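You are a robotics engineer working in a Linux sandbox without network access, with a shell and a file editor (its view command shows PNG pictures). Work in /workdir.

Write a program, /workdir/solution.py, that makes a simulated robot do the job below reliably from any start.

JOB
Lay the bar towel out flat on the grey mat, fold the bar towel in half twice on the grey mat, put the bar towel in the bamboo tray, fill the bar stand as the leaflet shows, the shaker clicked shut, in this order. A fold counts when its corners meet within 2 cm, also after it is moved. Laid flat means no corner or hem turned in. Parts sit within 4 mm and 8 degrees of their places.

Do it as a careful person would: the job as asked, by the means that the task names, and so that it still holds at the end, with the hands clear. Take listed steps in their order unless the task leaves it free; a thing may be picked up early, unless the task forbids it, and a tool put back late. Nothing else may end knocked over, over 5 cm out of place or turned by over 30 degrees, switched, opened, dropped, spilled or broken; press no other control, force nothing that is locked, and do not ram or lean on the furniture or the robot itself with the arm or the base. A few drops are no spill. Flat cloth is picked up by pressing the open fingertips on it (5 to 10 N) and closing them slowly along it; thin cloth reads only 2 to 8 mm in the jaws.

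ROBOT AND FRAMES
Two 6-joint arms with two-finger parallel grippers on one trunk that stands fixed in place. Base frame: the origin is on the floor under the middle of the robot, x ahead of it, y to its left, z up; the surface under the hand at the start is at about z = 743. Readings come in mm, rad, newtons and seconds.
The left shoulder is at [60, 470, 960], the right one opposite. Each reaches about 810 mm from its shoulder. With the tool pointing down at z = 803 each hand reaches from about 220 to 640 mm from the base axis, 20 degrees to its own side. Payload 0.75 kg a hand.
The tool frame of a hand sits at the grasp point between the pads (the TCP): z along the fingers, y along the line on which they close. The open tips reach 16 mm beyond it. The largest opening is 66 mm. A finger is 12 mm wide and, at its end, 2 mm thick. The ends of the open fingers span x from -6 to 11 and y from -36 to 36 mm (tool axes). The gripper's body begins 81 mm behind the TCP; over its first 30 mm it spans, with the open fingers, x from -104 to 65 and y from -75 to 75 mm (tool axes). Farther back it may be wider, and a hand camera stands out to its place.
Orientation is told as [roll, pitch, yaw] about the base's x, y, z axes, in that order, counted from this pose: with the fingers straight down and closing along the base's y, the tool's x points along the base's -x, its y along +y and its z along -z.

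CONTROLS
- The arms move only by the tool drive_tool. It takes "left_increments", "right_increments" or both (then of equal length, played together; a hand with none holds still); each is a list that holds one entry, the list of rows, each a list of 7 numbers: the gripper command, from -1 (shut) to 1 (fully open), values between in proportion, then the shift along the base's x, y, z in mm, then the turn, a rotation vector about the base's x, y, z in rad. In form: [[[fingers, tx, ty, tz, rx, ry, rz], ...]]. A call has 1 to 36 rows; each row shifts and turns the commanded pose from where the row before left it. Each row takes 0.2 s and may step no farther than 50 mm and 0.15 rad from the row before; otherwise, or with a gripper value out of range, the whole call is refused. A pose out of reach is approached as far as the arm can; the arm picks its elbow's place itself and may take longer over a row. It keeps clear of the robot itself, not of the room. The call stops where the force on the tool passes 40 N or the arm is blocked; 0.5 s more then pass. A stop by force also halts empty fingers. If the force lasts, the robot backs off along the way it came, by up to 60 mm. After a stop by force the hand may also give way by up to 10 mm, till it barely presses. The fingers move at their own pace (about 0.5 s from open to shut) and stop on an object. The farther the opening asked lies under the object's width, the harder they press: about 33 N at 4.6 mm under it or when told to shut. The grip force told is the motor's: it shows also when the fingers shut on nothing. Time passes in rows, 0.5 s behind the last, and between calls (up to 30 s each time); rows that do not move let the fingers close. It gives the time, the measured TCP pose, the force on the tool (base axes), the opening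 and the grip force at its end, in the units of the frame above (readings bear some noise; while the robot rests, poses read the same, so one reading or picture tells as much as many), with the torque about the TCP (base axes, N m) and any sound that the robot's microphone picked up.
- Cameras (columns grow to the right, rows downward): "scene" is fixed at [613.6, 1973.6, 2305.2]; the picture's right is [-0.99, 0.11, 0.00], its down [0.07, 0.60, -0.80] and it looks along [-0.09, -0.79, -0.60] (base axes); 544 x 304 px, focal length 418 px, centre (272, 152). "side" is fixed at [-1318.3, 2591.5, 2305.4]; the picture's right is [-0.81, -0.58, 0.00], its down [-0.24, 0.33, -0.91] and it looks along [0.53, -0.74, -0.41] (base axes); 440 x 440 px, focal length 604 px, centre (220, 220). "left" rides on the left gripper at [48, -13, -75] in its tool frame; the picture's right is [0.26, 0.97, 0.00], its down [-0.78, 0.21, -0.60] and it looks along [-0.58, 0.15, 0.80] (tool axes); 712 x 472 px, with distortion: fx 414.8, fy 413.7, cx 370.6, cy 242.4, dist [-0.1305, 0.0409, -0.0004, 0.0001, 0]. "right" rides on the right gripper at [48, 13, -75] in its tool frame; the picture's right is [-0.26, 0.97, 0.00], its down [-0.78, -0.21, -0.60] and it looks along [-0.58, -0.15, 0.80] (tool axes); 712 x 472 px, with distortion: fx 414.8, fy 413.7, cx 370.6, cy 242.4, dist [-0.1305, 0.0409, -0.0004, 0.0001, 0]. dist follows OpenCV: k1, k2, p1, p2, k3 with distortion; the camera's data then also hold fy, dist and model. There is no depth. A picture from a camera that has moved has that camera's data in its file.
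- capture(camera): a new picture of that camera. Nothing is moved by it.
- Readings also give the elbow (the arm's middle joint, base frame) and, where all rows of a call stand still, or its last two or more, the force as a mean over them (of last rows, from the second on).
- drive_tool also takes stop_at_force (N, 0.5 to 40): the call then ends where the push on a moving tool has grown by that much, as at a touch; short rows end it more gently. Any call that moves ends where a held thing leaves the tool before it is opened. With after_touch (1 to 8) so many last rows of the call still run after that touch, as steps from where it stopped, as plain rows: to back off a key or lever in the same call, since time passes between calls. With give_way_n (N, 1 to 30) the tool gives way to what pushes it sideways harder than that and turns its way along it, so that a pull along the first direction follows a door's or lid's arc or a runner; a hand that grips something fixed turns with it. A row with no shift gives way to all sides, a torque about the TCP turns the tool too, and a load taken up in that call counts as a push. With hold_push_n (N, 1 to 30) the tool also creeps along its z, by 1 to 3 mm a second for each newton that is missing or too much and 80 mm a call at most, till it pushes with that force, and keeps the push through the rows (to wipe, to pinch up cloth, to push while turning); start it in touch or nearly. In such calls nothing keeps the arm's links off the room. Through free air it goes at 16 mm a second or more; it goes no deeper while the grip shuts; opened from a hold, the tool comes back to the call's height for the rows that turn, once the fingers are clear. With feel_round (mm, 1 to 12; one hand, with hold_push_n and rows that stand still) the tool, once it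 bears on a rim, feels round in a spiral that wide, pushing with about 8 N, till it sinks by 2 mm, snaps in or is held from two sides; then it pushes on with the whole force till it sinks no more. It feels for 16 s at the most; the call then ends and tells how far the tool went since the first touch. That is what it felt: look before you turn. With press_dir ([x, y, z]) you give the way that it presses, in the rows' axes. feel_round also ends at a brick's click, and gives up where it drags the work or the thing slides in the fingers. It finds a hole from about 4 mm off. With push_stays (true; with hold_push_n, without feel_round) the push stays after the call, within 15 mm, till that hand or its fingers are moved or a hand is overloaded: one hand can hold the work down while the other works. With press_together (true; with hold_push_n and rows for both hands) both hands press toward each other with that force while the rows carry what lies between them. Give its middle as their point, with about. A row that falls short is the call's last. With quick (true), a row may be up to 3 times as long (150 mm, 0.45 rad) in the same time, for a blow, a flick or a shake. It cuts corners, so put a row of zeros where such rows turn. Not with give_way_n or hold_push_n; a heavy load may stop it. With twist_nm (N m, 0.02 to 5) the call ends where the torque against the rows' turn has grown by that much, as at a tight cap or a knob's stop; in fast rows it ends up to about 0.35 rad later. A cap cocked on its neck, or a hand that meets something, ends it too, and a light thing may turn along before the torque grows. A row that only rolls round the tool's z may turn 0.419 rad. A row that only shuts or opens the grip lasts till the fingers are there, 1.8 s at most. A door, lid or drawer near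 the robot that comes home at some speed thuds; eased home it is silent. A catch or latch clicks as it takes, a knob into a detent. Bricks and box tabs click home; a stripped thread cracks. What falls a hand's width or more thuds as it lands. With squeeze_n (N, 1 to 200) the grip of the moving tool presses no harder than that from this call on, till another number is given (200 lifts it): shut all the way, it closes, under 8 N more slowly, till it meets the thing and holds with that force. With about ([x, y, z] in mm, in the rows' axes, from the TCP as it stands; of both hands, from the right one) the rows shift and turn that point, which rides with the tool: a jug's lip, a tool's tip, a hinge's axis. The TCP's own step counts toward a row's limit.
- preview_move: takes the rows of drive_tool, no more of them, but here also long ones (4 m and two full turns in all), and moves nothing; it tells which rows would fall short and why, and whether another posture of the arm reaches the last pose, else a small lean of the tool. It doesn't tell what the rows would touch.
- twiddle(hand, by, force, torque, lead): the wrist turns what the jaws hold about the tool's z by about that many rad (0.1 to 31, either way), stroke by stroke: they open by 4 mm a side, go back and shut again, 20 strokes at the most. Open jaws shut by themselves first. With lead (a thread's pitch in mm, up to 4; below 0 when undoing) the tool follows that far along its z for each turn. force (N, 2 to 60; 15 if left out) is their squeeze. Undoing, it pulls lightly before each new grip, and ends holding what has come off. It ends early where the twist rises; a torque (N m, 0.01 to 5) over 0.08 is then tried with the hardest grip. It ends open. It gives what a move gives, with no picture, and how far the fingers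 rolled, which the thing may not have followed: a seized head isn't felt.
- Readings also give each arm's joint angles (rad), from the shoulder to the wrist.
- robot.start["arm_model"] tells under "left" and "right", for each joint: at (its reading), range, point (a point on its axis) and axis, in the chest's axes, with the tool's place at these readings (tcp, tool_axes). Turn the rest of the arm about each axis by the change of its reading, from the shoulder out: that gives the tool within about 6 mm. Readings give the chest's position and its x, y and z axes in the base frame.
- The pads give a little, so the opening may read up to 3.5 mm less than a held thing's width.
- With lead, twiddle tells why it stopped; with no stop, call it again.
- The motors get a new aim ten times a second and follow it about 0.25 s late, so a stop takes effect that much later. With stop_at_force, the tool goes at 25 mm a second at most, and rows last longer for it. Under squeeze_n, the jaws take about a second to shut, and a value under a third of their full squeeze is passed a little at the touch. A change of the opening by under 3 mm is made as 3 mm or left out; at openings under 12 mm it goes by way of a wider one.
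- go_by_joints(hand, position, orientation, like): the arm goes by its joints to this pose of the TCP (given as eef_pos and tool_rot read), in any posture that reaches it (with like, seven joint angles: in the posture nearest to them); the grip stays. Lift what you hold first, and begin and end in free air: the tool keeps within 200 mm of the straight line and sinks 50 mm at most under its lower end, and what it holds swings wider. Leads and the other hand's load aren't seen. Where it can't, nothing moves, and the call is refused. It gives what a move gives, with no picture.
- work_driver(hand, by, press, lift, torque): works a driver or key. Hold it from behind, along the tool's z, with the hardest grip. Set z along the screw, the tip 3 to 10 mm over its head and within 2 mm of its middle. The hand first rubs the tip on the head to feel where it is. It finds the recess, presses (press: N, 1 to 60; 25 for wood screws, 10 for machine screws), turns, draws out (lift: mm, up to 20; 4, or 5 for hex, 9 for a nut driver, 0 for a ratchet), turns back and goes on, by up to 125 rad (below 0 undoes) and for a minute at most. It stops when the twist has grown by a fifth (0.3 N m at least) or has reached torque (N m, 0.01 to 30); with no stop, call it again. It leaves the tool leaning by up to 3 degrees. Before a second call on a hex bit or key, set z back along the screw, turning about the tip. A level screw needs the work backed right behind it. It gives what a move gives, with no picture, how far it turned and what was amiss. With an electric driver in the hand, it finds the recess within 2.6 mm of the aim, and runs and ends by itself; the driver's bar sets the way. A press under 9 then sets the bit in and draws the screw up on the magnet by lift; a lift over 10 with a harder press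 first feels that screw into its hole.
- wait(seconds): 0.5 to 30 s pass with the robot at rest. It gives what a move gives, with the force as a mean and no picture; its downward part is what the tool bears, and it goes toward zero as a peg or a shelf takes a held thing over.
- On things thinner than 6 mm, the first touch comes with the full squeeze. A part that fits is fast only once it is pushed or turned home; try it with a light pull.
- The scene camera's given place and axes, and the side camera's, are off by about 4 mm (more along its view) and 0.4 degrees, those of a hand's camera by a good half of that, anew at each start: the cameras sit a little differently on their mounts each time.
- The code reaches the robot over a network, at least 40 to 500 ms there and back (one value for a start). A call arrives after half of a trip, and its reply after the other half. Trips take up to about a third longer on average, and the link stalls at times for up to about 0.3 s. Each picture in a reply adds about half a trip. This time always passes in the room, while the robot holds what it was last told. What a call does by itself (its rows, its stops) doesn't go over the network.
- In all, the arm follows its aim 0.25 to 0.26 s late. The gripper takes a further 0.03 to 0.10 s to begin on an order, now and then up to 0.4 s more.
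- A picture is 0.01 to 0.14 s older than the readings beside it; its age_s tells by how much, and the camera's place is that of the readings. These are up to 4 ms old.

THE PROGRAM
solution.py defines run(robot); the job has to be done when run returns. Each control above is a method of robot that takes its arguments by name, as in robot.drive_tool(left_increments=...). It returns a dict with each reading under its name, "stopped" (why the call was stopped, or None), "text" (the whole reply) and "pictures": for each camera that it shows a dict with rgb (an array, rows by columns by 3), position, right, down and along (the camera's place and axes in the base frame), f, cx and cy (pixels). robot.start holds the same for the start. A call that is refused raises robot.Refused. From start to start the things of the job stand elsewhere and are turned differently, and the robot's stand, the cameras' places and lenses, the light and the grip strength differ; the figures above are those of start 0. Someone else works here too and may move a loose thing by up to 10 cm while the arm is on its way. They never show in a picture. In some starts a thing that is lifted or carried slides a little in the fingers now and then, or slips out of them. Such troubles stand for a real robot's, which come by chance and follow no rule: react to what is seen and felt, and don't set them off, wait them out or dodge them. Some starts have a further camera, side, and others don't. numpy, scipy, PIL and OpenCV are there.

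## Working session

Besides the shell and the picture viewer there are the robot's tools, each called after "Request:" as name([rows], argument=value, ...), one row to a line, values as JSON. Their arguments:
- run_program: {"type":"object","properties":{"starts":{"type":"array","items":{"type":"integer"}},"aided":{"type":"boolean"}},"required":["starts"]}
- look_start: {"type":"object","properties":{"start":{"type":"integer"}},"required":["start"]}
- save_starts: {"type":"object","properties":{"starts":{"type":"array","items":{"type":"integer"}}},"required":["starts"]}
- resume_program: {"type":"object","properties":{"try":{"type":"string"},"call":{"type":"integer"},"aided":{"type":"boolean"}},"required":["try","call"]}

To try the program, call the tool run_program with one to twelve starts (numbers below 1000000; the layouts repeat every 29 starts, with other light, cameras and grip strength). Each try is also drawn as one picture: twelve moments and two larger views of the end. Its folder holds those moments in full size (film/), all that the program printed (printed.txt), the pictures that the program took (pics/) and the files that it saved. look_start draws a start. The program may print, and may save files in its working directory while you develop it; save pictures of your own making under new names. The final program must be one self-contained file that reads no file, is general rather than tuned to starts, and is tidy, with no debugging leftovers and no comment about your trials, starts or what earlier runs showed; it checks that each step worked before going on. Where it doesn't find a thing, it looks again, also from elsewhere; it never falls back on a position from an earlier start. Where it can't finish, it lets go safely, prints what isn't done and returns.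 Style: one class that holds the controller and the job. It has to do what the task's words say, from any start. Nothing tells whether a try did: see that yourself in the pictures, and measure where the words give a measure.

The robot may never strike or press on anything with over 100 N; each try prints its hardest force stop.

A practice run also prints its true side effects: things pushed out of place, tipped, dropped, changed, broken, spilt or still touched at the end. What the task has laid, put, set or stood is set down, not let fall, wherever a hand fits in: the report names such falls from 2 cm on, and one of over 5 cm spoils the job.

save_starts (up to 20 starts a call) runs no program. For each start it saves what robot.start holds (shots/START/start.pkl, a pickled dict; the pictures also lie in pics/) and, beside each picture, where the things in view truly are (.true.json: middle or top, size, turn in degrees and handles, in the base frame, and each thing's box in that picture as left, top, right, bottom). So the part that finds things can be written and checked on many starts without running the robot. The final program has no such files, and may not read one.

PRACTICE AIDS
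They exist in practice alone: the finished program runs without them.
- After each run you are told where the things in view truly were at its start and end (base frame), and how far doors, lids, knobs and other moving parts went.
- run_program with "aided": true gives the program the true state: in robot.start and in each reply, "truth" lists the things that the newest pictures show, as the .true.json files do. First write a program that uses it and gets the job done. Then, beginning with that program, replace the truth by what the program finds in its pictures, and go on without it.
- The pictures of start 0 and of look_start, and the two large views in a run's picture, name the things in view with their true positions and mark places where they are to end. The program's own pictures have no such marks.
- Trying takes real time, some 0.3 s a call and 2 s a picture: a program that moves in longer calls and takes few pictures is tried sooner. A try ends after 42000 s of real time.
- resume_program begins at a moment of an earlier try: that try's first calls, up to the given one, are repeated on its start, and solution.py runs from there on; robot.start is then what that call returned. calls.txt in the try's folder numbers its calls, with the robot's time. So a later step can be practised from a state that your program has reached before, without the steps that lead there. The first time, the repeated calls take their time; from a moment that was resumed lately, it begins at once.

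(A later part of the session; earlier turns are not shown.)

```bash
cd /workdir && cat src/00_head.py src/05_funcs.py src/10_arm.py
```

```text
"""Fold the bar towel into its tray, then fill the bar stand as the leaflet shows.

Lengths are in mm and angles in rad. A pose is a pair (position, rotation matrix) in the base frame.
"""
from contextlib import suppress

import cv2
import numpy as np
from scipy import ndimage
from scipy.optimize import least_squares
from scipy.spatial.transform import Rotation

HANDS = ("left", "right")
SIDE = {"left": 1, "right": -1}
OTHER = {"left": "right", "right": "left"}
UP = np.array([0.0, 0.0, 1.0])
FINGERS_DOWN = np.diag([-1.0, 1.0, -1.0])

JOINTS = [0, 1, 3, 4, 5, 6]
# How far each joint trails its command: by friction, and for each N m of load by more friction and by yielding.
JOINT_PLAY = np.array([2.7, 7.0, 2.0, 2.6, 4.2, 2.4]) * 1e-3
LOAD_PLAY = 1.8e-3
JOINT_GIVE = np.array([8.0, 4.5, 5.5, 12.0, 12.0, 0.0]) * 1e-3
# Expected size of an arm's errors: joint zeros, bending per N m of its own weight, shift of its foot.
ARM_ERROR = np.r_[np.radians([1, 1, 1, 3, 3, 3]), np.radians([0.01, 0.1, 0.2, 0.3, 0.6, 0.3]), 6, 3, 2]
# The front and the top of the beam that bears the arms.
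BEAM_X, BEAM_Z = 170.0, 850.0

FULL_OPENING = 66.0
TIP = np.array([3.5, 0.0, 15.7])
PAD = np.array([3.0, 0.0, 8.0])
# Straight edges of a finger in the tool frame; y counts outward from the pad.
FINGER_EDGES = np.array([[[7.0, 0.0, 15.65], [0.0, 0.0, 15.69]],
                         [[-2.91, 0.32, 12.0], [-12.57, 2.97, -15.0]],
                         [[8.78, 3.97, 12.0], [13.31, 13.18, -10.0]]])

TABLE_Z = 740.0
MAT_Z = 743.0
MAT_HALF = np.array([170.0, 220.0])
CLOTH_Z = MAT_Z + 1
TRAY_Z = 746.0
TRAY_RIM_Z = 762.0
TRAY_HALF = np.array([101.5, 126.5])
CHART_ORIGIN = np.array([160.0, -720.0, 0.0])
CHART_SIZE = (720, 1400)

TOWEL_HALF = np.array([137.0, 187.0])
# How far the outermost stripes lie from the two long hems.
STRIPE_MARGINS = (15.3, 23.3)
STRIPE_PITCH = 58.85
SPREAD_TRIES = 12
TOWEL_TRIES = 4
PINCH_FORCE = 5.5
FLAT_CORNER = 0.55
HEM_INSET = 16.0
HEM_BITE = 26.0
CLOTH_GAP = 0.25
PLEAT = 52.0
STRIP_LEAN = 0.25
STRIP_MIDDLE = 68.0
BACK_BITE = 22.0
BACK_THICK = 14.0
BACK_NUDGE = 12.0
BACK_ROLL = -0.3
EDGE_ROLL = 0.35

# Outlines of the round bar parts: pairs of height and radius, from the foot up.
PROFILES = {name: np.array(profile, float) for name, profile in {
    "tin": [(0, 24.5), (75, 27.6), (100, 27.7)],
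    "dome": [(0, 26.5), (7.9, 26.5), (8, 28.8), (18, 28.8), (26, 26), (32, 20), (36, 12.6), (48.5, 12)],
    "cap": [(0, 16.8), (20, 16.8), (23, 14.8)],
    "jigger": [(0, 17.5), (35, 9), (39, 9), (74, 17.2)],
    "bottle": [(0, 14), (3, 15.4), (55, 15.5), (67, 7.5), (72.9, 7.5), (73, 9.3), (90, 9.3)],
    "muddler": [(0, 12.5), (30, 13), (72, 8), (84, 8), (107, 11), (114, 11), (123, 8.6), (125, 5)]}.items()}
# The stand's holes: distance along it from its middle, and radius.
HOLES = {"tin": (-74.7, 27.1), "jigger": (-8.2, 19.6), "bottle": (43.9, 17.2), "muddler": (89.3, 14.6)}
STAND_HALF = np.array([110.0, 40.0])
STAND_Z = 770.0
OVER_BAR_Z = 940.0
GOOD_FIT = 0.5
TOUCH_FORCE = 6.0
LABEL_DEGREES = 125
# For each part, in the leaflet's order: the height at which it is gripped, and how deep it sinks into its seat.
GRIPS = {"tin": (94, 22), "dome": (45, 8), "cap": (15, 13.5), "jigger": (69, 22), "bottle": (81, 22), "muddler": (111, 22)}
SITS_ON = {"dome": "tin", "cap": "dome"}


class Trouble(Exception):
    """A step of the job cannot be carried out."""


def norm(v):
    return np.linalg.norm(v, axis=-1)


def unit(v):
    v = np.asarray(v, float)
    return v / np.maximum(np.linalg.norm(v, axis=-1, keepdims=True), 1e-12)


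def turn(vector):
    return Rotation.from_rotvec(vector).as_matrix()


def turn_vector(matrix):
    return Rotation.from_matrix(matrix).as_rotvec()


def wrap(angle):
    return (angle + np.pi) % (2 * np.pi) - np.pi


def bearing(v):
    return np.arctan2(v[1], v[0])


def compass(angle):
    return np.stack([np.cos(angle), np.sin(angle), np.zeros_like(angle)], axis=-1)


def at_height(point, z):
    return np.array([point[0], point[1], z], float)


def attitude(heading, lean=0.0, spin=0.0):
    """Tool rotation with the fingers swung by lean from straight down toward heading, then spun about them."""
    return turn(heading * UP) @ turn([0.0, -lean, 0.0]) @ FINGERS_DOWN @ turn(-spin * UP)


def increments(poses):
    """Rows of shift and turn that lead through poses."""
    return np.array([np.r_[b[0] - a[0], turn_vector(b[1] @ a[1].T)] for a, b in zip(poses, poses[1:])])


def pressing(force):
    """The options of a move during which the tool presses down."""
    return {"hold_push_n": force, "press_dir": [0, 0, -1]}


def sample(image, pixels):
    """Interpolated values of a one-channel image at (column, row) places of any shape."""
    return ndimage.map_coordinates(image, [pixels[..., 1], pixels[..., 0]], order=1, mode="nearest")


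def soften(residuals, scale):
    """Residuals under a Cauchy loss, so that outliers weigh little in a least-squares fit."""
    return np.sign(residuals) * scale * np.sqrt(np.log1p((residuals / scale) ** 2))


def correlation(a, b):
    return unit((a - a.mean()).ravel()) @ unit((b - b.mean()).ravel())


def lens_rays(view, pixels):
    """Rays through pixels, in the camera's axes."""
    pixels = np.asarray(pixels, float).reshape(-1, 1, 2)
    if not len(pixels):
        return np.zeros((0, 3))
    matrix = np.array([[view["f"], 0, view["cx"]], [0, view["fy"], view["cy"]], [0, 0, 1]])
    flat = cv2.undistortPointsIter(pixels, matrix, np.asarray(view["dist"]), None, None, (3, 20, 1e-6))
    return np.c_[flat.reshape(-1, 2), np.ones(len(pixels))]


def rays(view, pixels):
    return unit(lens_rays(view, pixels) @ view["axes"].T)


def on_level(view, pixels, z):
    """Where the rays through pixels meet the level plane at height z."""
    ray = rays(view, pixels)
    return view["eye"] + ray * ((z - view["eye"][2]) / np.minimum(ray[:, 2], -1e-3))[:, None]


def project(view, points):
    """Pixels of points; those behind the camera or far beside its view land well outside the picture."""
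    local = (np.asarray(points, float) - view["eye"]) @ view["axes"]
    flat = np.clip(local[..., :2] / np.maximum(local[..., 2:], 1e-3), -3, 3)
    x, y = flat[..., 0], flat[..., 1]
    k1, k2, p1, p2, k3 = view["dist"]
    r2 = x * x + y * y
    radial = 1 + r2 * (k1 + r2 * (k2 + r2 * k3))
    u = x * radial + 2 * p1 * x * y + p2 * (r2 + 2 * x * x)
    v = y * radial + p1 * (r2 + 2 * y * y) + 2 * p2 * x * y
    return np.stack([view["f"] * u + view["cx"], view["fy"] * v + view["cy"]], axis=-1)


def in_picture(view, pixels, margin=4):
    size = np.array(view["rgb"].shape[1::-1])
    return ((pixels >= margin) & (pixels < size - margin)).all(axis=-1)


def meet(origins, directions):
    """The point nearest to several rays, and its largest distance from them."""
    across = np.eye(3) - np.einsum("ni,nj->nij", directions, directions)
    point = np.linalg.lstsq(across.sum(0), np.einsum("nij,nj->i", across, origins), rcond=None)[0]
    return point, norm(np.einsum("nij,nj->ni", across, point - np.asarray(origins))).max()


def disc(radius):
    return cv2.getStructuringElement(cv2.MORPH_ELLIPSE, (2 * radius + 1, 2 * radius + 1))


def grow(mask, radius):
    """Dilate a mask, or erode it for a negative radius."""
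    change = cv2.dilate if radius > 0 else cv2.erode
    return change(mask.astype(np.uint8), disc(abs(radius))) > 0


def magenta(rgb):
    """How far a colour lies from green: high for the towel, near zero for greys, low for wood, lowest for gold."""
    image = np.log(cv2.GaussianBlur(rgb.astype(np.float32), (0, 0), 0.8) + 15)
    return image[..., 0] + image[..., 2] - 2 * image[..., 1]


def chart(view, image, z):
    """A picture redrawn on the level plane at height z, indexed by x and y in mm from CHART_ORIGIN."""
    x, y = np.mgrid[:CHART_SIZE[0] // 4, :CHART_SIZE[1] // 4] * 4 + 1.5
    pixels = project(view, np.dstack([x, y, np.full(x.shape, z)]) + CHART_ORIGIN).astype(np.float32)
    return cv2.remap(image.astype(np.float32), cv2.resize(pixels, CHART_SIZE[::-1]), None, cv2.INTER_LINEAR)


def on_chart(image, points):
    return sample(image.astype(np.float32, copy=False), (np.asarray(points) - CHART_ORIGIN)[..., 1::-1])


def chart_points(cells, z):
    return np.c_[cells, np.full(len(cells), z)] + CHART_ORIGIN


def largest_patch(mask):
    labels, count = ndimage.label(mask)
    return labels == 1 + np.bincount(labels.ravel())[1:].argmax() if count else mask


def fit_line(points):
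    """Middle and direction (from the first point toward the last) of a line through points, and their scatter."""
    middle = points.mean(0)
    _, spread, axes = np.linalg.svd(points - middle, full_matrices=False)
    return middle, axes[0] * np.sign(axes[0] @ (points[-1] - points[0]) + 1e-9), spread[1] / np.sqrt(len(points))


def outline(mask, z):
    """Points 1 mm apart, anticlockwise around a patch of the chart."""
    contour = max(cv2.findContours(mask.astype(np.uint8), cv2.RETR_EXTERNAL, cv2.CHAIN_APPROX_NONE)[0], key=len)
    cells = ndimage.gaussian_filter1d(contour[:, 0, ::-1].astype(float), 1.5, axis=0, mode="wrap")
    length = np.r_[0, np.cumsum(norm(np.diff(cells, axis=0)))]
    return chart_points(np.column_stack([np.interp(np.arange(length[-1]), length, column) for column in cells.T]), z)


def rectangle(points):
    """Middle, axes (nearest to the base's) and size of a patch that is about rectangular."""
    angle = np.radians(cv2.minAreaRect(points[:, :2].astype(np.float32))[2])
    axes = turn(wrap(4 * angle) / 4 * UP)
    low, high = np.percentile(points @ axes, [2, 98], axis=0)
    return axes @ (low + high) / 2, axes, (high - low)[:2] / 0.96


def depth_in(profile, points):
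    """How far points lie inside a round part, given in the part's own axes; negative outside."""
    heights, radii = profile.T
    inward = np.interp(points[..., 2], heights, radii) - norm(points[..., :2])
    level = np.minimum(points[..., 2] - heights[0], heights[-1] - points[..., 2])
    return np.where(np.maximum(inward, level) < 0, -np.hypot(inward, level), np.minimum(inward, level))


def hidden_by(profile, eye, points, behind=False):
    """Whether a round part lies on the lines of sight before points, or also behind them; all in the part's axes."""
    way = unit(points - eye)
    size = profile[-1, 0] / 2 + 20
    lengths = (way @ (profile[-1, 0] / 2 * UP - eye))[:, None] + np.linspace(-size, size, 50)
    inside = depth_in(profile, eye + lengths[..., None] * way[:, None]) > 0.3
    return (inside & (behind | (lengths < norm(points - eye)[:, None]))).any(1)


def ring(height, radius):
    """Points about 4 mm apart on a level circle, and its tangents there."""
    angles = np.linspace(0, 2 * np.pi, int(1.6 * radius), endpoint=False)
    return radius * compass(angles) + height * UP, compass(angles + np.pi / 2)


def silhouette(profile, eye):
    """Points and tangents of a round part's outline and top rim as seen from an eye, in the part's axes."""
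    pieces = [ring(*vertex) for vertex in profile[::-1]]
    for (z0, r0), (z1, r1) in zip(profile, profile[1:]):
        cosine = (r0 + (r1 - r0) / (z1 - z0) * (eye[2] - z0)) / norm(eye[:2])
        for way in (1, -1) if abs(cosine) < 1 else ():
            out = compass(bearing(eye) + way * np.arccos(cosine))
            line = np.linspace(r0 * out + z0 * UP, r1 * out + z1 * UP, int((z1 - z0) / 5) + 2)
            pieces.append((line, np.tile(unit(line[1] - line[0]), (len(line), 1))))
    points, tangents = map(np.concatenate, zip(*pieces))
    keep = ~hidden_by(profile, eye, points, True) | (points[:, 2] == min(profile[-1, 0], eye[2]))
    return points[keep], tangents[keep]


def hand_shape(opening):
    """Points on the fingers and on the front faces of the gripper's body and cameras, in the tool frame."""
    points = []
    for z in np.linspace(-81, 16, 15):
        low, high, thick = (np.interp(z, [-55, -12, 16], ends) for ends in ([-30, -12, -2], [30, 14, 9], [22, 13, 3]))
        points += [(x, side * (opening / 2 + y), z) for x in np.linspace(low, high, 5) for y in (1.6 - z / 10, thick)
                   for side in (1, -1)]
    for low, high, half, z in ((-28, 28, 75, -81), (35, 68, 35, -72), (-110, -40, 25, -100)):
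        points += [(x, y, z) for x in np.linspace(low, high, 6) for y in np.linspace(-half, half, half // 6 + 1)]
    return np.array(points)


def placed(pose, points):
    return pose[0] + points @ pose[1].T


def raised(pose, height):
    return pose[0] + height * UP, pose[1]


def lowest_tip(lean):
    """The point in the tool frame with which leaning fingers touch a level surface."""
    return TIP + [np.clip(25 * lean, -5, 5), 0, 0]


def slanted(tip, roll, spin=0.0, lean=0.0, yaw=0.0, opening=0.0):
    """A pose with the fingers swung to the left by roll and ahead by lean, and the lower fingertip at a point.

    Without spin the fingers close along y, with a quarter turn along x.
    """
    rotation = turn(yaw * UP) @ turn([roll, 0, 0]) @ attitude(0.0, lean, -spin)
    return tip - rotation @ (TIP - [0, opening / 2, 0]), rotation


def slow_closing(opening):
    return np.r_[[opening] * 6, np.arange(opening - 7, 5, -7), 0, 0]


def edge_pose(point, inward, rotation, thickness, opening):
    """A pose with the inner fingertip at a point on cloth of some thickness, and the outer one down on the mat."""
    roll = min(thickness / max(opening, 14), EDGE_ROLL)
    rolled = turn(roll * np.cross(inward, UP)) @ rotation
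    tip = at_height(point, MAT_Z) + max(opening, 10) / 2 * (roll * UP - inward)
    return tip - rolled @ lowest_tip(-rotation[2, 0]), rolled


def grip_pose(name, foot, heading, lean):
    rotation = attitude(heading, lean)
    return foot + GRIPS[name][0] * UP - rotation @ PAD, rotation


def grip_width(name):
    return 2 * np.interp(GRIPS[name][0] + 3, *PROFILES[name].T)


class Bartender:
    """Controls the two arms and does the job."""

    def __init__(self, robot):
        self.robot = robot
        self.now = robot.start
        self.arm = {hand: self.read_arm(robot.start, hand) for hand in HANDS}
        self.error = {hand: np.zeros(len(ARM_ERROR)) for hand in HANDS}
        self.slack = {hand: np.zeros(6) for hand in HANDS}
        self.opening = {hand: FULL_OPENING for hand in HANDS}
        self.mount = {hand: self.read_mount(robot.start, hand) for hand in HANDS}
        self.finger_shadow = {}
        self.mat = None
        self.mat_yaw = 0.0
        self.dice = np.random.default_rng(0)
        self.inset = {}
        self.last_grips = []
        self.parts = {}
        self.tray = None
        self.stand = None
        self.seated = []
        self.held = None
        self.clicks = 0
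        #INIT

    # ------------------------------------------------------------------ kinematics

    @staticmethod
    def read_arm(start, hand):
        model = start["arm_model"][hand]
        chest = np.array(start["chest position"])
        return {"at": np.array(model["at"])[JOINTS], "range": np.array(model["range"])[JOINTS],
                "points": np.array(model["point"])[JOINTS] + chest, "axes": unit(np.array(model["axis"])[JOINTS]),
                "tcp": np.array(model["tcp"]) + chest,
                "tool": Rotation.from_matrix(np.array(model["tool_axes"]).T).as_matrix()}

    @staticmethod
    def read_pose(reply, hand):
        rotation = Rotation.from_euler("xyz", reply[hand + "_tool_rot"]).as_matrix() @ FINGERS_DOWN
        return np.array(reply[hand + "_eef_pos"], float), rotation

    def read_mount(self, start, hand):
        picture = start["pictures"][hand]
        position, rotation = self.read_pose(start, hand)
        axes = Rotation.from_matrix(np.c_[picture["right"], picture["down"], picture["along"]]).as_matrix()
        return rotation.T @ (picture["position"] - position), rotation.T @ axes

    def chain(self, hand, joints):
        """The arm as its motors tell it: TCP, tool rotation, and a point and the axis of each joint."""
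        arm = self.arm[hand]
        steps = turn(arm["axes"] * (joints - arm["at"])[:, None])
        rotation, shift = np.eye(3), np.zeros(3)
        points, axes = np.empty((6, 3)), np.empty((6, 3))
        for i, step in enumerate(steps):
            points[i] = rotation @ arm["points"][i] + shift
            axes[i] = rotation @ arm["axes"][i]
            rotation = rotation @ step
            shift = points[i] - rotation @ arm["points"][i]
        return rotation @ arm["tcp"] + shift, rotation @ arm["tool"], points, axes

    def weight_torque(self, hand, joints):
        _, rotation, points, axes = self.chain(hand, joints)
        centres = np.array([points[1:3].mean(0), points[[2, 4]].mean(0), points[4] + rotation @ [10, 0, 80]])
        borne = np.array([0.8, 0.7, 0.8]) * (np.arange(6)[:, None] <= [1, 2, 5])
        lever = borne @ centres - borne.sum(1)[:, None] * points
        return 9.81e-3 * (lever[:, 0] * axes[:, 1] - lever[:, 1] * axes[:, 0])

    def invert(self, hand, pose, joints):
        """Refine joint angles at which the chain nearly takes a pose."""
        for _ in range(2):
            position, rotation, points, axes = self.chain(hand, joints)
            miss = np.r_[(pose[0] - position) / 300, turn_vector(pose[1] @ rotation.T)]
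            jacobian = np.c_[np.cross(axes, position - points) / 300, axes]
            joints = joints + np.linalg.solve(jacobian @ jacobian.T + 2e-3 * np.eye(6), jacobian @ miss)
        return joints

    def joints(self, hand):
        return self.invert(hand, self.read_pose(self.now, hand), np.array(self.now[hand + "_joint angles"])[JOINTS])

    def true_pose(self, hand, joints, error=None, torque=None):
        error = self.error[hand] if error is None else error
        torque = self.weight_torque(hand, joints) if torque is None else torque
        position, rotation, _, _ = self.chain(hand, joints + error[:6] + error[6:12] * torque)
        return position + error[12:], rotation

    def pose(self, hand):
        return self.true_pose(hand, self.joints(hand))

    def tip(self, hand):
        position, rotation = self.pose(hand)
        return position + rotation @ TIP

    def shoulder(self, hand):
        return self.arm[hand]["points"][1]

    def outward(self, hand, point):
        """Heading from a hand's shoulder to a point."""
        return bearing(np.asarray(point)[:2] - self.shoulder(hand)[:2])

    def posture(self, hand, pose, near=None):
        """Closed-form joint angles with the elbow up, and the forearm rolled least or nearest to given angles."""
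        arm = self.arm[hand]
        shoulder, elbow, wrist = arm["points"][[1, 2, 4]]
        upper, lower = norm(elbow - shoulder), norm(wrist - elbow)

        def arm_angles(span):
            length = norm(span)
            lift = np.arccos((upper ** 2 + length ** 2 - lower ** 2) / (2 * upper * length))
            bend = np.arccos((length ** 2 - upper ** 2 - lower ** 2) / (2 * upper * lower))
            return np.array([arm["axes"][0, 2] * bearing(span), np.arccos(span[2] / length) - lift, bend])

        span = pose[0] - norm(arm["tcp"] - wrist) * pose[1][:, 2] - shoulder
        if not 130 < norm(span) < upper + lower - (7 if near is None else 2):
            return None
        joints = np.r_[arm["at"][:3] + arm_angles(span) - arm_angles(wrist - shoulder), 0, 0, 0]
        _, rotation, _, axes = self.chain(hand, joints)
        frame = np.c_[axes[3], axes[4], np.cross(axes[3], axes[4])]
        m = frame.T @ pose[1] @ rotation.T @ frame
        roll, pitch, spin = np.arctan2(m[1, 0], -m[2, 0]), np.arccos(min(m[0, 0], 1)), np.arctan2(m[0, 1], m[0, 2])
        if abs(wrap(roll - (0 if near is None else near[3]))) > np.pi / 2:
            roll, pitch, spin = wrap(roll + np.pi), -pitch, wrap(spin + np.pi)
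        joints[3:] = roll, pitch, spin * np.sign(axes[3] @ axes[5])
        return joints

    def reach(self, hand, pose, near=None):
        """Joint readings at which the hand truly takes a pose, or None if it cannot with ease."""
        error = self.error[hand]
        joints = self.posture(hand, (pose[0] - error[12:], pose[1]), near)
        low, high = (self.arm[hand]["range"] + [0.1, -0.1]).T
        if joints is None or (joints < low).any() or (joints > high).any():
            return None
        exact = self.invert(hand, (pose[0] - error[12:], pose[1]), joints)
        return exact - error[:6] - error[6:12] * self.weight_torque(hand, exact)

    def in_reach(self, hand, pose, rises):
        """Whether a hand can take a pose at several heights, without a flip of its wrist between them."""
        postures = [self.reach(hand, raised(pose, rise)) for rise in rises]
        return all(joints is not None for joints in postures) and np.ptp(postures, axis=0).max() < 1

    def aloft(self, hand, point, rotation=None, spare=8.0):
        """A pose at a point in the air, tipped outward no more than it takes to get there with some reach to spare."""
        point = np.asarray(point, float)
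        outward = self.outward(hand, point)
        for tilt in np.arange(0.0, 1.3, 0.05):
            tipped = turn(tilt * compass(outward - np.pi / 2)) @ (attitude(outward) if rotation is None else rotation)
            if self.reach(hand, (point + spare * unit(point - self.shoulder(hand)), tipped)) is not None:
                break
        return point, tipped

    # ------------------------------------------------------------------ motion

    def gap(self, hand):
        return self.now[hand + "_finger_gap"]

    def force(self, hand):
        return np.array(self.now.get(hand + "_mean force", self.now[hand + "_contact_force"]))

    def drive(self, steps, openings=None, **options):
        """Send rows of (shift, turn) for one or both hands. Tells why they were stopped, if they were."""
        rows, before = {}, {hand: self.joints(hand) for hand in steps}
        for hand, step in steps.items():
            wanted = np.broadcast_to((openings or {}).get(hand, self.opening[hand]), len(step))
            rows[hand] = np.c_[np.clip(wanted / FULL_OPENING * 2 - 1, -1, 1), step]
            self.opening[hand] = float(wanted[-1])
        for first in range(0, max(map(len, rows.values())), 36):
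            batch = {hand + "_increments": [row[first:first + 36].tolist()] for hand, row in rows.items()}
            self.now = self.robot.drive_tool(**batch, **options)
            self.clicks += any(sound in str(self.now.get("heard")) for sound in ("snap", "click"))
            if self.now["stopped"]:
                break
        for hand, joints in before.items():
            moved = self.joints(hand) - joints
            self.slack[hand] = np.where(np.abs(moved) > 0.008, np.sign(moved), self.slack[hand])
        return self.now["stopped"]

    def aim_of(self, hand, joints, slack):
        """The commanded pose that holds the joints there, against their friction and the arm's weight."""
        torque = self.weight_torque(hand, joints)
        return self.chain(hand, joints + slack * (JOINT_PLAY + LOAD_PLAY * np.abs(torque)) - JOINT_GIVE * torque)[:2]

    def follow(self, tracks, openings=None, **options):
        """Lead the joints through equally long lists of angles, taking up their play on the way."""
        steps, slack = {}, dict(self.slack)
        for hand, track in tracks.items():
            last = self.joints(hand)
            aims = [self.aim_of(hand, last, slack[hand])]
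            for joints in track:
                slack[hand] = np.clip(slack[hand] + (joints - last) * 4 / JOINT_PLAY, -1, 1)
                aims.append(self.aim_of(hand, joints, slack[hand]))
                last = joints
            steps[hand] = increments(aims)
        sizes = [np.maximum(norm(step[:, :3]) / 49, norm(step[:, 3:]) / 0.147) for step in steps.values()]
        pieces = np.max(sizes, axis=0).astype(int) + 1
        stopped = self.drive({hand: np.repeat(step / pieces[:, None], pieces, axis=0) for hand, step in steps.items()},
                             {hand: np.repeat(row, pieces) for hand, row in (openings or {}).items()}, **options)
        self.slack = slack
        return stopped

    def glide(self, paths, step=35.0, **options):
        """Move hands in straight lines through equally long lists of poses, by about step each row."""
        last = {hand: self.pose(hand) for hand in paths}
        tracks = {hand: [self.joints(hand)] for hand in paths}
        for poses in zip(*paths.values()):
            legs = {hand: (pose[0] - last[hand][0], turn_vector(pose[1] @ last[hand][1].T))
                    for hand, pose in zip(paths, poses)}
            count = int(max(max(norm(shift) / step, norm(spin) / max(0.13, step / 330)) for shift, spin in legs.values())) + 1
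            for hand, (shift, spin) in legs.items():
                for part in np.arange(1, count + 1) / count:
                    pose = last[hand][0] + part * shift, turn(part * spin) @ last[hand][1]
                    joints = self.reach(hand, pose, tracks[hand][-1])
                    if joints is None and part < 1:
                        nearer = pose[0] + 12 * unit(self.shoulder(hand) - pose[0])
                        joints = self.reach(hand, (nearer, pose[1]), tracks[hand][-1])
                    if joints is None:
                        raise Trouble(f"the {hand} hand cannot reach {np.round(pose[0])}")
                    tracks[hand].append(joints)
            last = dict(zip(paths, poses))
        return self.follow({hand: track[1:] for hand, track in tracks.items()}, **options)

    def swing(self, goals, **options):
        """Move hands through free air by evenly turning their joints."""
        ends, count = {}, 1
        for hand, pose in goals.items():
            ends[hand] = self.reach(hand, pose)
            if ends[hand] is None:
                raise Trouble(f"the {hand} hand cannot reach {np.round(pose[0])}")
            count = max(count, int(np.abs(ends[hand] - self.joints(hand)).max() / 0.14) + 1,
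                        int(norm(pose[0] - self.pose(hand)[0]) / 40) + 1)
        return self.follow({hand: np.linspace(self.joints(hand), end, count + 1)[1:] for hand, end in ends.items()},
                           **options)

    def settle(self, goals, within=1.5, tries=3):
        """Correct what the soft joints left undone."""
        for _ in range(tries):
            off = {hand: [pose] for hand, pose in goals.items() if norm(self.pose(hand)[0] - pose[0]) > within}
            if not off:
                return
            self.glide(off)

    def shift(self, hands, offset, **options):
        poses = {hand: self.pose(hand) for hand in hands}
        return self.glide({hand: [(pose[0] + offset, pose[1])] for hand, pose in poses.items()}, **options)

    def set_fingers(self, hands, opening, rows):
        for _ in range(2):
            ramps = {hand: np.linspace(self.gap(hand), opening, rows + 1)[1:] for hand in hands}
            if not self.drive({hand: np.zeros((rows, 6)) for hand in hands}, ramps):
                return

    def pause(self, seconds):
        self.now = self.robot.wait(seconds=seconds)
```

```bash
cd /workdir && cat src/30_cloth_vision.py
```

```text
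    # ------------------------------------------------------------------ seeing the towel

    def look_at(self, hand, target, heading, distance=450.0):
        """A picture of a place, as steeply from above as the arm allows, between its open fingers."""
        for lean in np.arange(-0.1, 0.95, 0.1):
            pose = self.viewing_pose(hand, target, attitude(heading, lean), distance)
            if self.reach(hand, pose) is not None:
                break
        self.opening[hand] = FULL_OPENING
        self.swing({hand: pose})
        return self.look(hand)

    def see_towel(self, view):
        """Add to a view what it shows of the towel on the table: its patch of the chart and its outline's corners."""
        seen = view["seen"] = chart(view, ~self.finger_shadow[view["hand"]], CLOTH_Z) > 0.99
        view["tint"] = np.minimum(chart(view, magenta(view["rgb"]), CLOTH_Z), 0.5)
        least = np.interp(chart(view, view["rgb"][..., 1], CLOTH_Z), [140, 210], [0.33, 0.2])
        purple = grow(grow((view["tint"] > least) & seen, -1), 1)
        towel = view["towel"] = ndimage.binary_fill_holes(largest_patch(grow(grow(purple, 9), -9)))
        view.update(middle=None, corners=[])
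        if towel.sum() > 1500:
            view["middle"] = chart_points(np.argwhere(towel), CLOTH_Z).mean(0)
            view["outline"] = outline(towel, CLOTH_Z)
            view["free"] = on_chart(grow(seen, -4), view["outline"]) > 0.5
            view["corners"] = list(self.outline_corners(view))
        return view

    @staticmethod
    def outline_corners(view):
        """The towel's own corners, lying flat, score high: square, straight, with a stripe along one side."""
        points = view["outline"]
        ahead, behind = np.roll(points, -22, 0) - points, np.roll(points, 22, 0) - points
        angles = (bearing(behind.T) - bearing(ahead.T)) % (2 * np.pi)
        sharpest = (angles < 2.4) & (angles == ndimage.minimum_filter1d(angles, 31, mode="wrap"))
        for i in np.flatnonzero(sharpest & ndimage.minimum_filter1d(view["free"], 41, mode="wrap")):
            lines = [fit_line(points[(i + way * np.arange(5, 35)) % len(points)]) for way in (1, -1)]
            middles, sides, scatter = map(np.array, zip(*lines))
            point = meet(middles, sides)[0]
            point = point if norm(point - points[i]) < 6 else points[i]
            steps = np.arange(4.0, 38.0)[:, None]
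            patch = on_chart(view["tint"], point + steps[:, None] * sides[0] + steps * sides[1])
            likeness, long, margin = max(
                (correlation(turned, -np.exp(-((steps.T - margin - off) / 4.5) ** 2) + 0 * steps), long, margin)
                for long, turned in enumerate((patch, patch.T)) for margin in STRIPE_MARGINS for off in (-1, 0, 1))
            yield {"point": point, "inward": turn(angles[i] / 2 * UP) @ unit(ahead[i]), "long": sides[long],
                   "short": sides[1 - long], "margin": margin,
                   "like": likeness, "cos": sides[0] @ sides[1], "scatter": scatter,  #DBG
                   "score": likeness - abs(sides[0] @ sides[1]) / 2 - scatter.max() / 6}

    @staticmethod
    def open_length(view, corner):
        """How far from a corner, along its hems, the stripes show that the towel lies flat and uncovered."""
        for length in range(40, 100, 5):
            depth = np.arange(5.0, length - 5)
            points = corner["point"] + np.outer(depth, corner["short"]) + np.outer(length - depth, corner["long"])
            off = (depth - corner["margin"] + 25 + np.arange(-3, 4)[:, None] * length / 80) % STRIPE_PITCH - 25
            if max(correlation(on_chart(view["tint"], points), -np.exp(-(row / 4.5) ** 2)) for row in off) < 0.6:
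                break
        return length

    @staticmethod
    def stripe_direction(view, around, radius):
        """The way that the towel's stripes mostly run near a point."""
        cells = np.argwhere(grow(view["towel"], -5))
        cells = tuple(cells[norm(chart_points(cells, around[2]) - around) < radius].T)
        slope = [ndimage.gaussian_filter(view["tint"], 2, order)[cells] for order in ((1, 0), (0, 1))]
        return compass(np.angle(((slope[0] + 1j * slope[1]) ** 2).sum()) / 2 + np.pi / 2)

    def find_towel(self):
        """A view that has the towel in its middle, wherever on the table it lies."""
        for x, y, heading in ((-30, -120, 1.3), (160, -360, 0.1), (0, 100, 1.3), (-40, -400, -0.3), (220, -100, 0.7),
                              (200, -560, -0.3)):
            view = self.see_towel(self.look_at("right", self.mat + [x, y, 0], heading))
            if view["middle"] is not None:
                beside = view["middle"][1] < self.mat[1] - 270
                heading = self.outward("right", view["middle"]) if beside else 1.3
                view = self.see_towel(self.look_at("right", view["middle"], heading))
            if view["middle"] is not None:
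                return view
        raise Trouble("the towel is not to be seen")

    def measure_towel(self, views):
        """How the towel lies, from two views from opposite sides: its rectangle, and how far each corner falls short."""
        one, other = views
        covered = (one["towel"] | ~one["seen"]) & (other["towel"] | ~other["seen"]) & (one["towel"] | other["towel"])
        if covered.sum() < 3000:
            return None
        points = chart_points(np.argwhere(covered), CLOTH_Z)
        middle, axes, size = rectangle(points)
        blunt = size.sum() / 2 - ((points - middle) @ axes @ [[1, 1, -1, -1], [1, -1, 1, -1], [0, 0, 0, 0]]).max(0)
        self.say('RECT', size.round(), blunt.max().round()); self.tw()  #DBG
        return {"points": points, "middle": middle, "axes": axes, "size": size, "blunt": blunt, "views": views}

    @staticmethod
    def check_outline(towel, size, within):
        """Pass on a folded towel whose outline leaves no room for corners that lie apart."""
        if towel is None or (np.abs(towel["size"] - size) > within).any() or towel["blunt"].max() > 20:
            raise Trouble("the corners of the folded towel do not meet")
        return towel

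    @staticmethod
    def top_shortfall(view, towel):
        """How far before the folded towel's open end the outer stripe of its top layer breaks off."""
        points = towel["middle"] + np.dstack(np.mgrid[25:90, 0:115]) @ towel["axes"].T[:2]
        tint, inside = on_chart(view["tint"], points), grow(on_chart(view["towel"], points) > 0.5, -2)
        white = ndimage.uniform_filter1d(np.clip(1 - tint / np.percentile(tint, 80), 0, 1) * inside, 5, 0)
        track = [white[:, 3].argmax()] * 6
        for column in white.T[6:]:
            low = max(track[-5] - 2, 0)
            if column[low:low + 5].max() < 0.6 * white[track[0], 3]:
                break
            track.append(low + column[low:low + 5].argmax())
        return towel["size"][1] / 2 - len(track)

    def check_folds(self, towel):
        """Pass on a twice folded towel whose corners meet."""
        self.check_outline(towel, TOWEL_HALF - [2, 3], 12)
        self.say('short', [round(self.top_shortfall(view, towel)) for view in towel["views"]])  #DBG
        if np.mean([self.top_shortfall(view, towel) for view in towel["views"]]) > 13:
            raise Trouble("the top layer of the folded towel falls short")
        return towel

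    def inspect_corner(self, hand, place):
        """Look closely at the corner of the towel's outline that lies near a place."""
        corners = self.see_towel(self.look_at(hand, place - [0, SIDE[hand] * 10, 0], -SIDE[hand] * 1.2, 260))["corners"]
        return max((corner for corner in corners if norm(corner["point"] - place) < 70),
                   key=lambda corner: 30 * corner["score"] - norm(corner["point"] - place),
                   default={"point": place, "score": -1.0})

    def inspect_hems(self, towel):
        """The corners of the laid towel's near (-1) and far (1) hem, by hand."""
        points = towel["points"]
        return {way: {hand: self.inspect_corner(hand, points[(points @ towel["axes"] @ [way, SIDE[hand], 0]).argmax()])
                      for hand in HANDS} for way in (-1, 1)}

    def lies_flat(self, towel, hems, within):
        """Whether the hems and all four corners lie where those of the whole towel belong, square on the mat."""
        points = np.array([corner["point"] for hem in hems.values() for corner in hem.values()])
        offsets = np.abs((points - points.mean(0)) @ towel["axes"])[:, :2] - TOWEL_HALF
        flaws = np.r_[offsets.ravel(), (towel["size"] - 2 * TOWEL_HALF) * [1.5, 1], 0.6 * towel["blunt"]]
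        self.say('flat?', [round(100 * c['score']) for h in hems.values() for c in h.values()], np.abs(offsets).max().round())  #DBG
        return np.abs(flaws).max() < within and (np.abs(points - self.mat)[:, :2] < MAT_HALF + 10).all()

    def find_edge(self, hand, corner, along, inward, inset):
        """The point on a straight side of the towel at some distance from a corner of its outline, from a close look."""
        view = self.see_towel(self.look_at(hand, corner + inset / 2 * along, -SIDE[hand] * 1.25, 280))
        if view["middle"] is not None:
            points = on_level(view, project(view, view["outline"][view["free"]]), CLOTH_Z + 1) - corner
            run, depth = (points[norm(points) < 150] @ np.c_[along, inward]).T
            end = run[depth < 70].min(initial=np.inf)
            side = depth[(np.abs(run - end - max(inset, 24)) < 12) & (depth < 70)]
            if len(side) > 5:
                return corner + (end + inset) * along + np.median(side) * inward
        raise Trouble("the towel's edge is not where it should be")

    def survey_mat(self):
        """Look at the mat from both sides. Tells how the towel lies."""
        goals = {}
        for hand in HANDS:
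            for back in range(0, 160, 8):
                goals[hand] = self.mat + [-75, SIDE[hand] * (320 + back), 370 - back / 3], attitude(-SIDE[hand] * np.pi / 2)
                if self.reach(hand, goals[hand]) is not None:
                    break
        self.opening = dict.fromkeys(HANDS, FULL_OPENING)
        self.swing(goals)
        return self.measure_towel([self.see_towel(self.look(hand)) for hand in HANDS])

    def survey_strip(self, begin, length):
        """Look at the strip's left part, which begins near a point. Tells the pose of its far left corner."""
        view = self.see_towel(self.look_at("left", at_height(begin + [0, length / 2, 0], CLOTH_Z), -1.45, 220 + 0.6 * length))
        view["towel"][:, :int(begin[1] - CHART_ORIGIN[1])] = False
        self.swing({"left": self.resting_pose("left")})
        strip = self.check_outline(self.measure_towel([view, view]), [TOWEL_HALF[0] - 2, length], [12, 45])
        return strip["middle"] + strip["axes"][:, :2] @ strip["size"] / 2, strip["axes"]

    def see_tray(self, view):
        """The best match in a view for the tray's rim, a thin bright line on wood: its strength, middle and yaw."""
        light = cv2.GaussianBlur(np.log(chart(view, view["rgb"][..., 1], TRAY_RIM_Z) + 15), (0, 0), 1.2)
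        wood = (view["rgb"][..., 0] > 1.2 * view["rgb"][..., 2]) & ~self.finger_shadow[view["hand"]]
        layers = np.dstack([light, chart(view, wood, TRAY_RIM_Z)])[::2, ::2]
        half = np.round((TRAY_HALF + 3) / 2).astype(int)
        matches = []
        for degrees in np.arange(-90, 90, 1.5):
            warp = cv2.getRotationMatrix2D((175, 125), -degrees, 1) + [[0, 0, 25], [0, 0, 75]]
            light, wood = np.moveaxis(cv2.warpAffine(layers, warp, (400, 400)), 2, 0)
            sides = []
            for axis in (0, 1):
                ridge = light - np.maximum(np.roll(light, 3, axis), np.roll(light, -3, axis))
                line = ndimage.uniform_filter1d(np.clip(ridge / 0.1, 0, 1) * wood, 2 * half[1 - axis] - 12, 1 - axis)
                sides += [np.roll(line, way * half[axis], axis) for way in (1, -1)]
            match = np.sort(sides, axis=0)[:3].mean(0)
            row, column = np.unravel_index(match.argmax(), match.shape)
            cell = 2 * cv2.invertAffineTransform(warp) @ [column, row, 1]
            matches.append((match.max(), chart_points(cell[None, ::-1], TRAY_Z)[0], np.radians(degrees)))
        return max(matches, key=lambda match: match[0])

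    def find_tray(self):
        """Note the pose of the tray's floor, with y along its long sides."""
        for x, y, heading in ((-60, -400, -0.5), (-60, -400, 0.6), (60, -420, 0.0), (-40, -520, -0.3), (0, -280, 0.6)):
            view = self.look_at("right", self.mat + [x, y, 0], heading, 480)
            strength, middle, yaw = self.see_tray(view)
            self.say('tray', strength, middle, yaw)  #DBG
            if strength > 0.3:
                self.tray = middle, turn(yaw * UP)
                return
        raise Trouble("the bamboo tray is not to be seen")

    def survey_tray(self):
        return self.measure_towel([self.see_towel(self.look_at("right", self.tray[0], heading, 330)) for heading in (-1.5, 1.5)])
```

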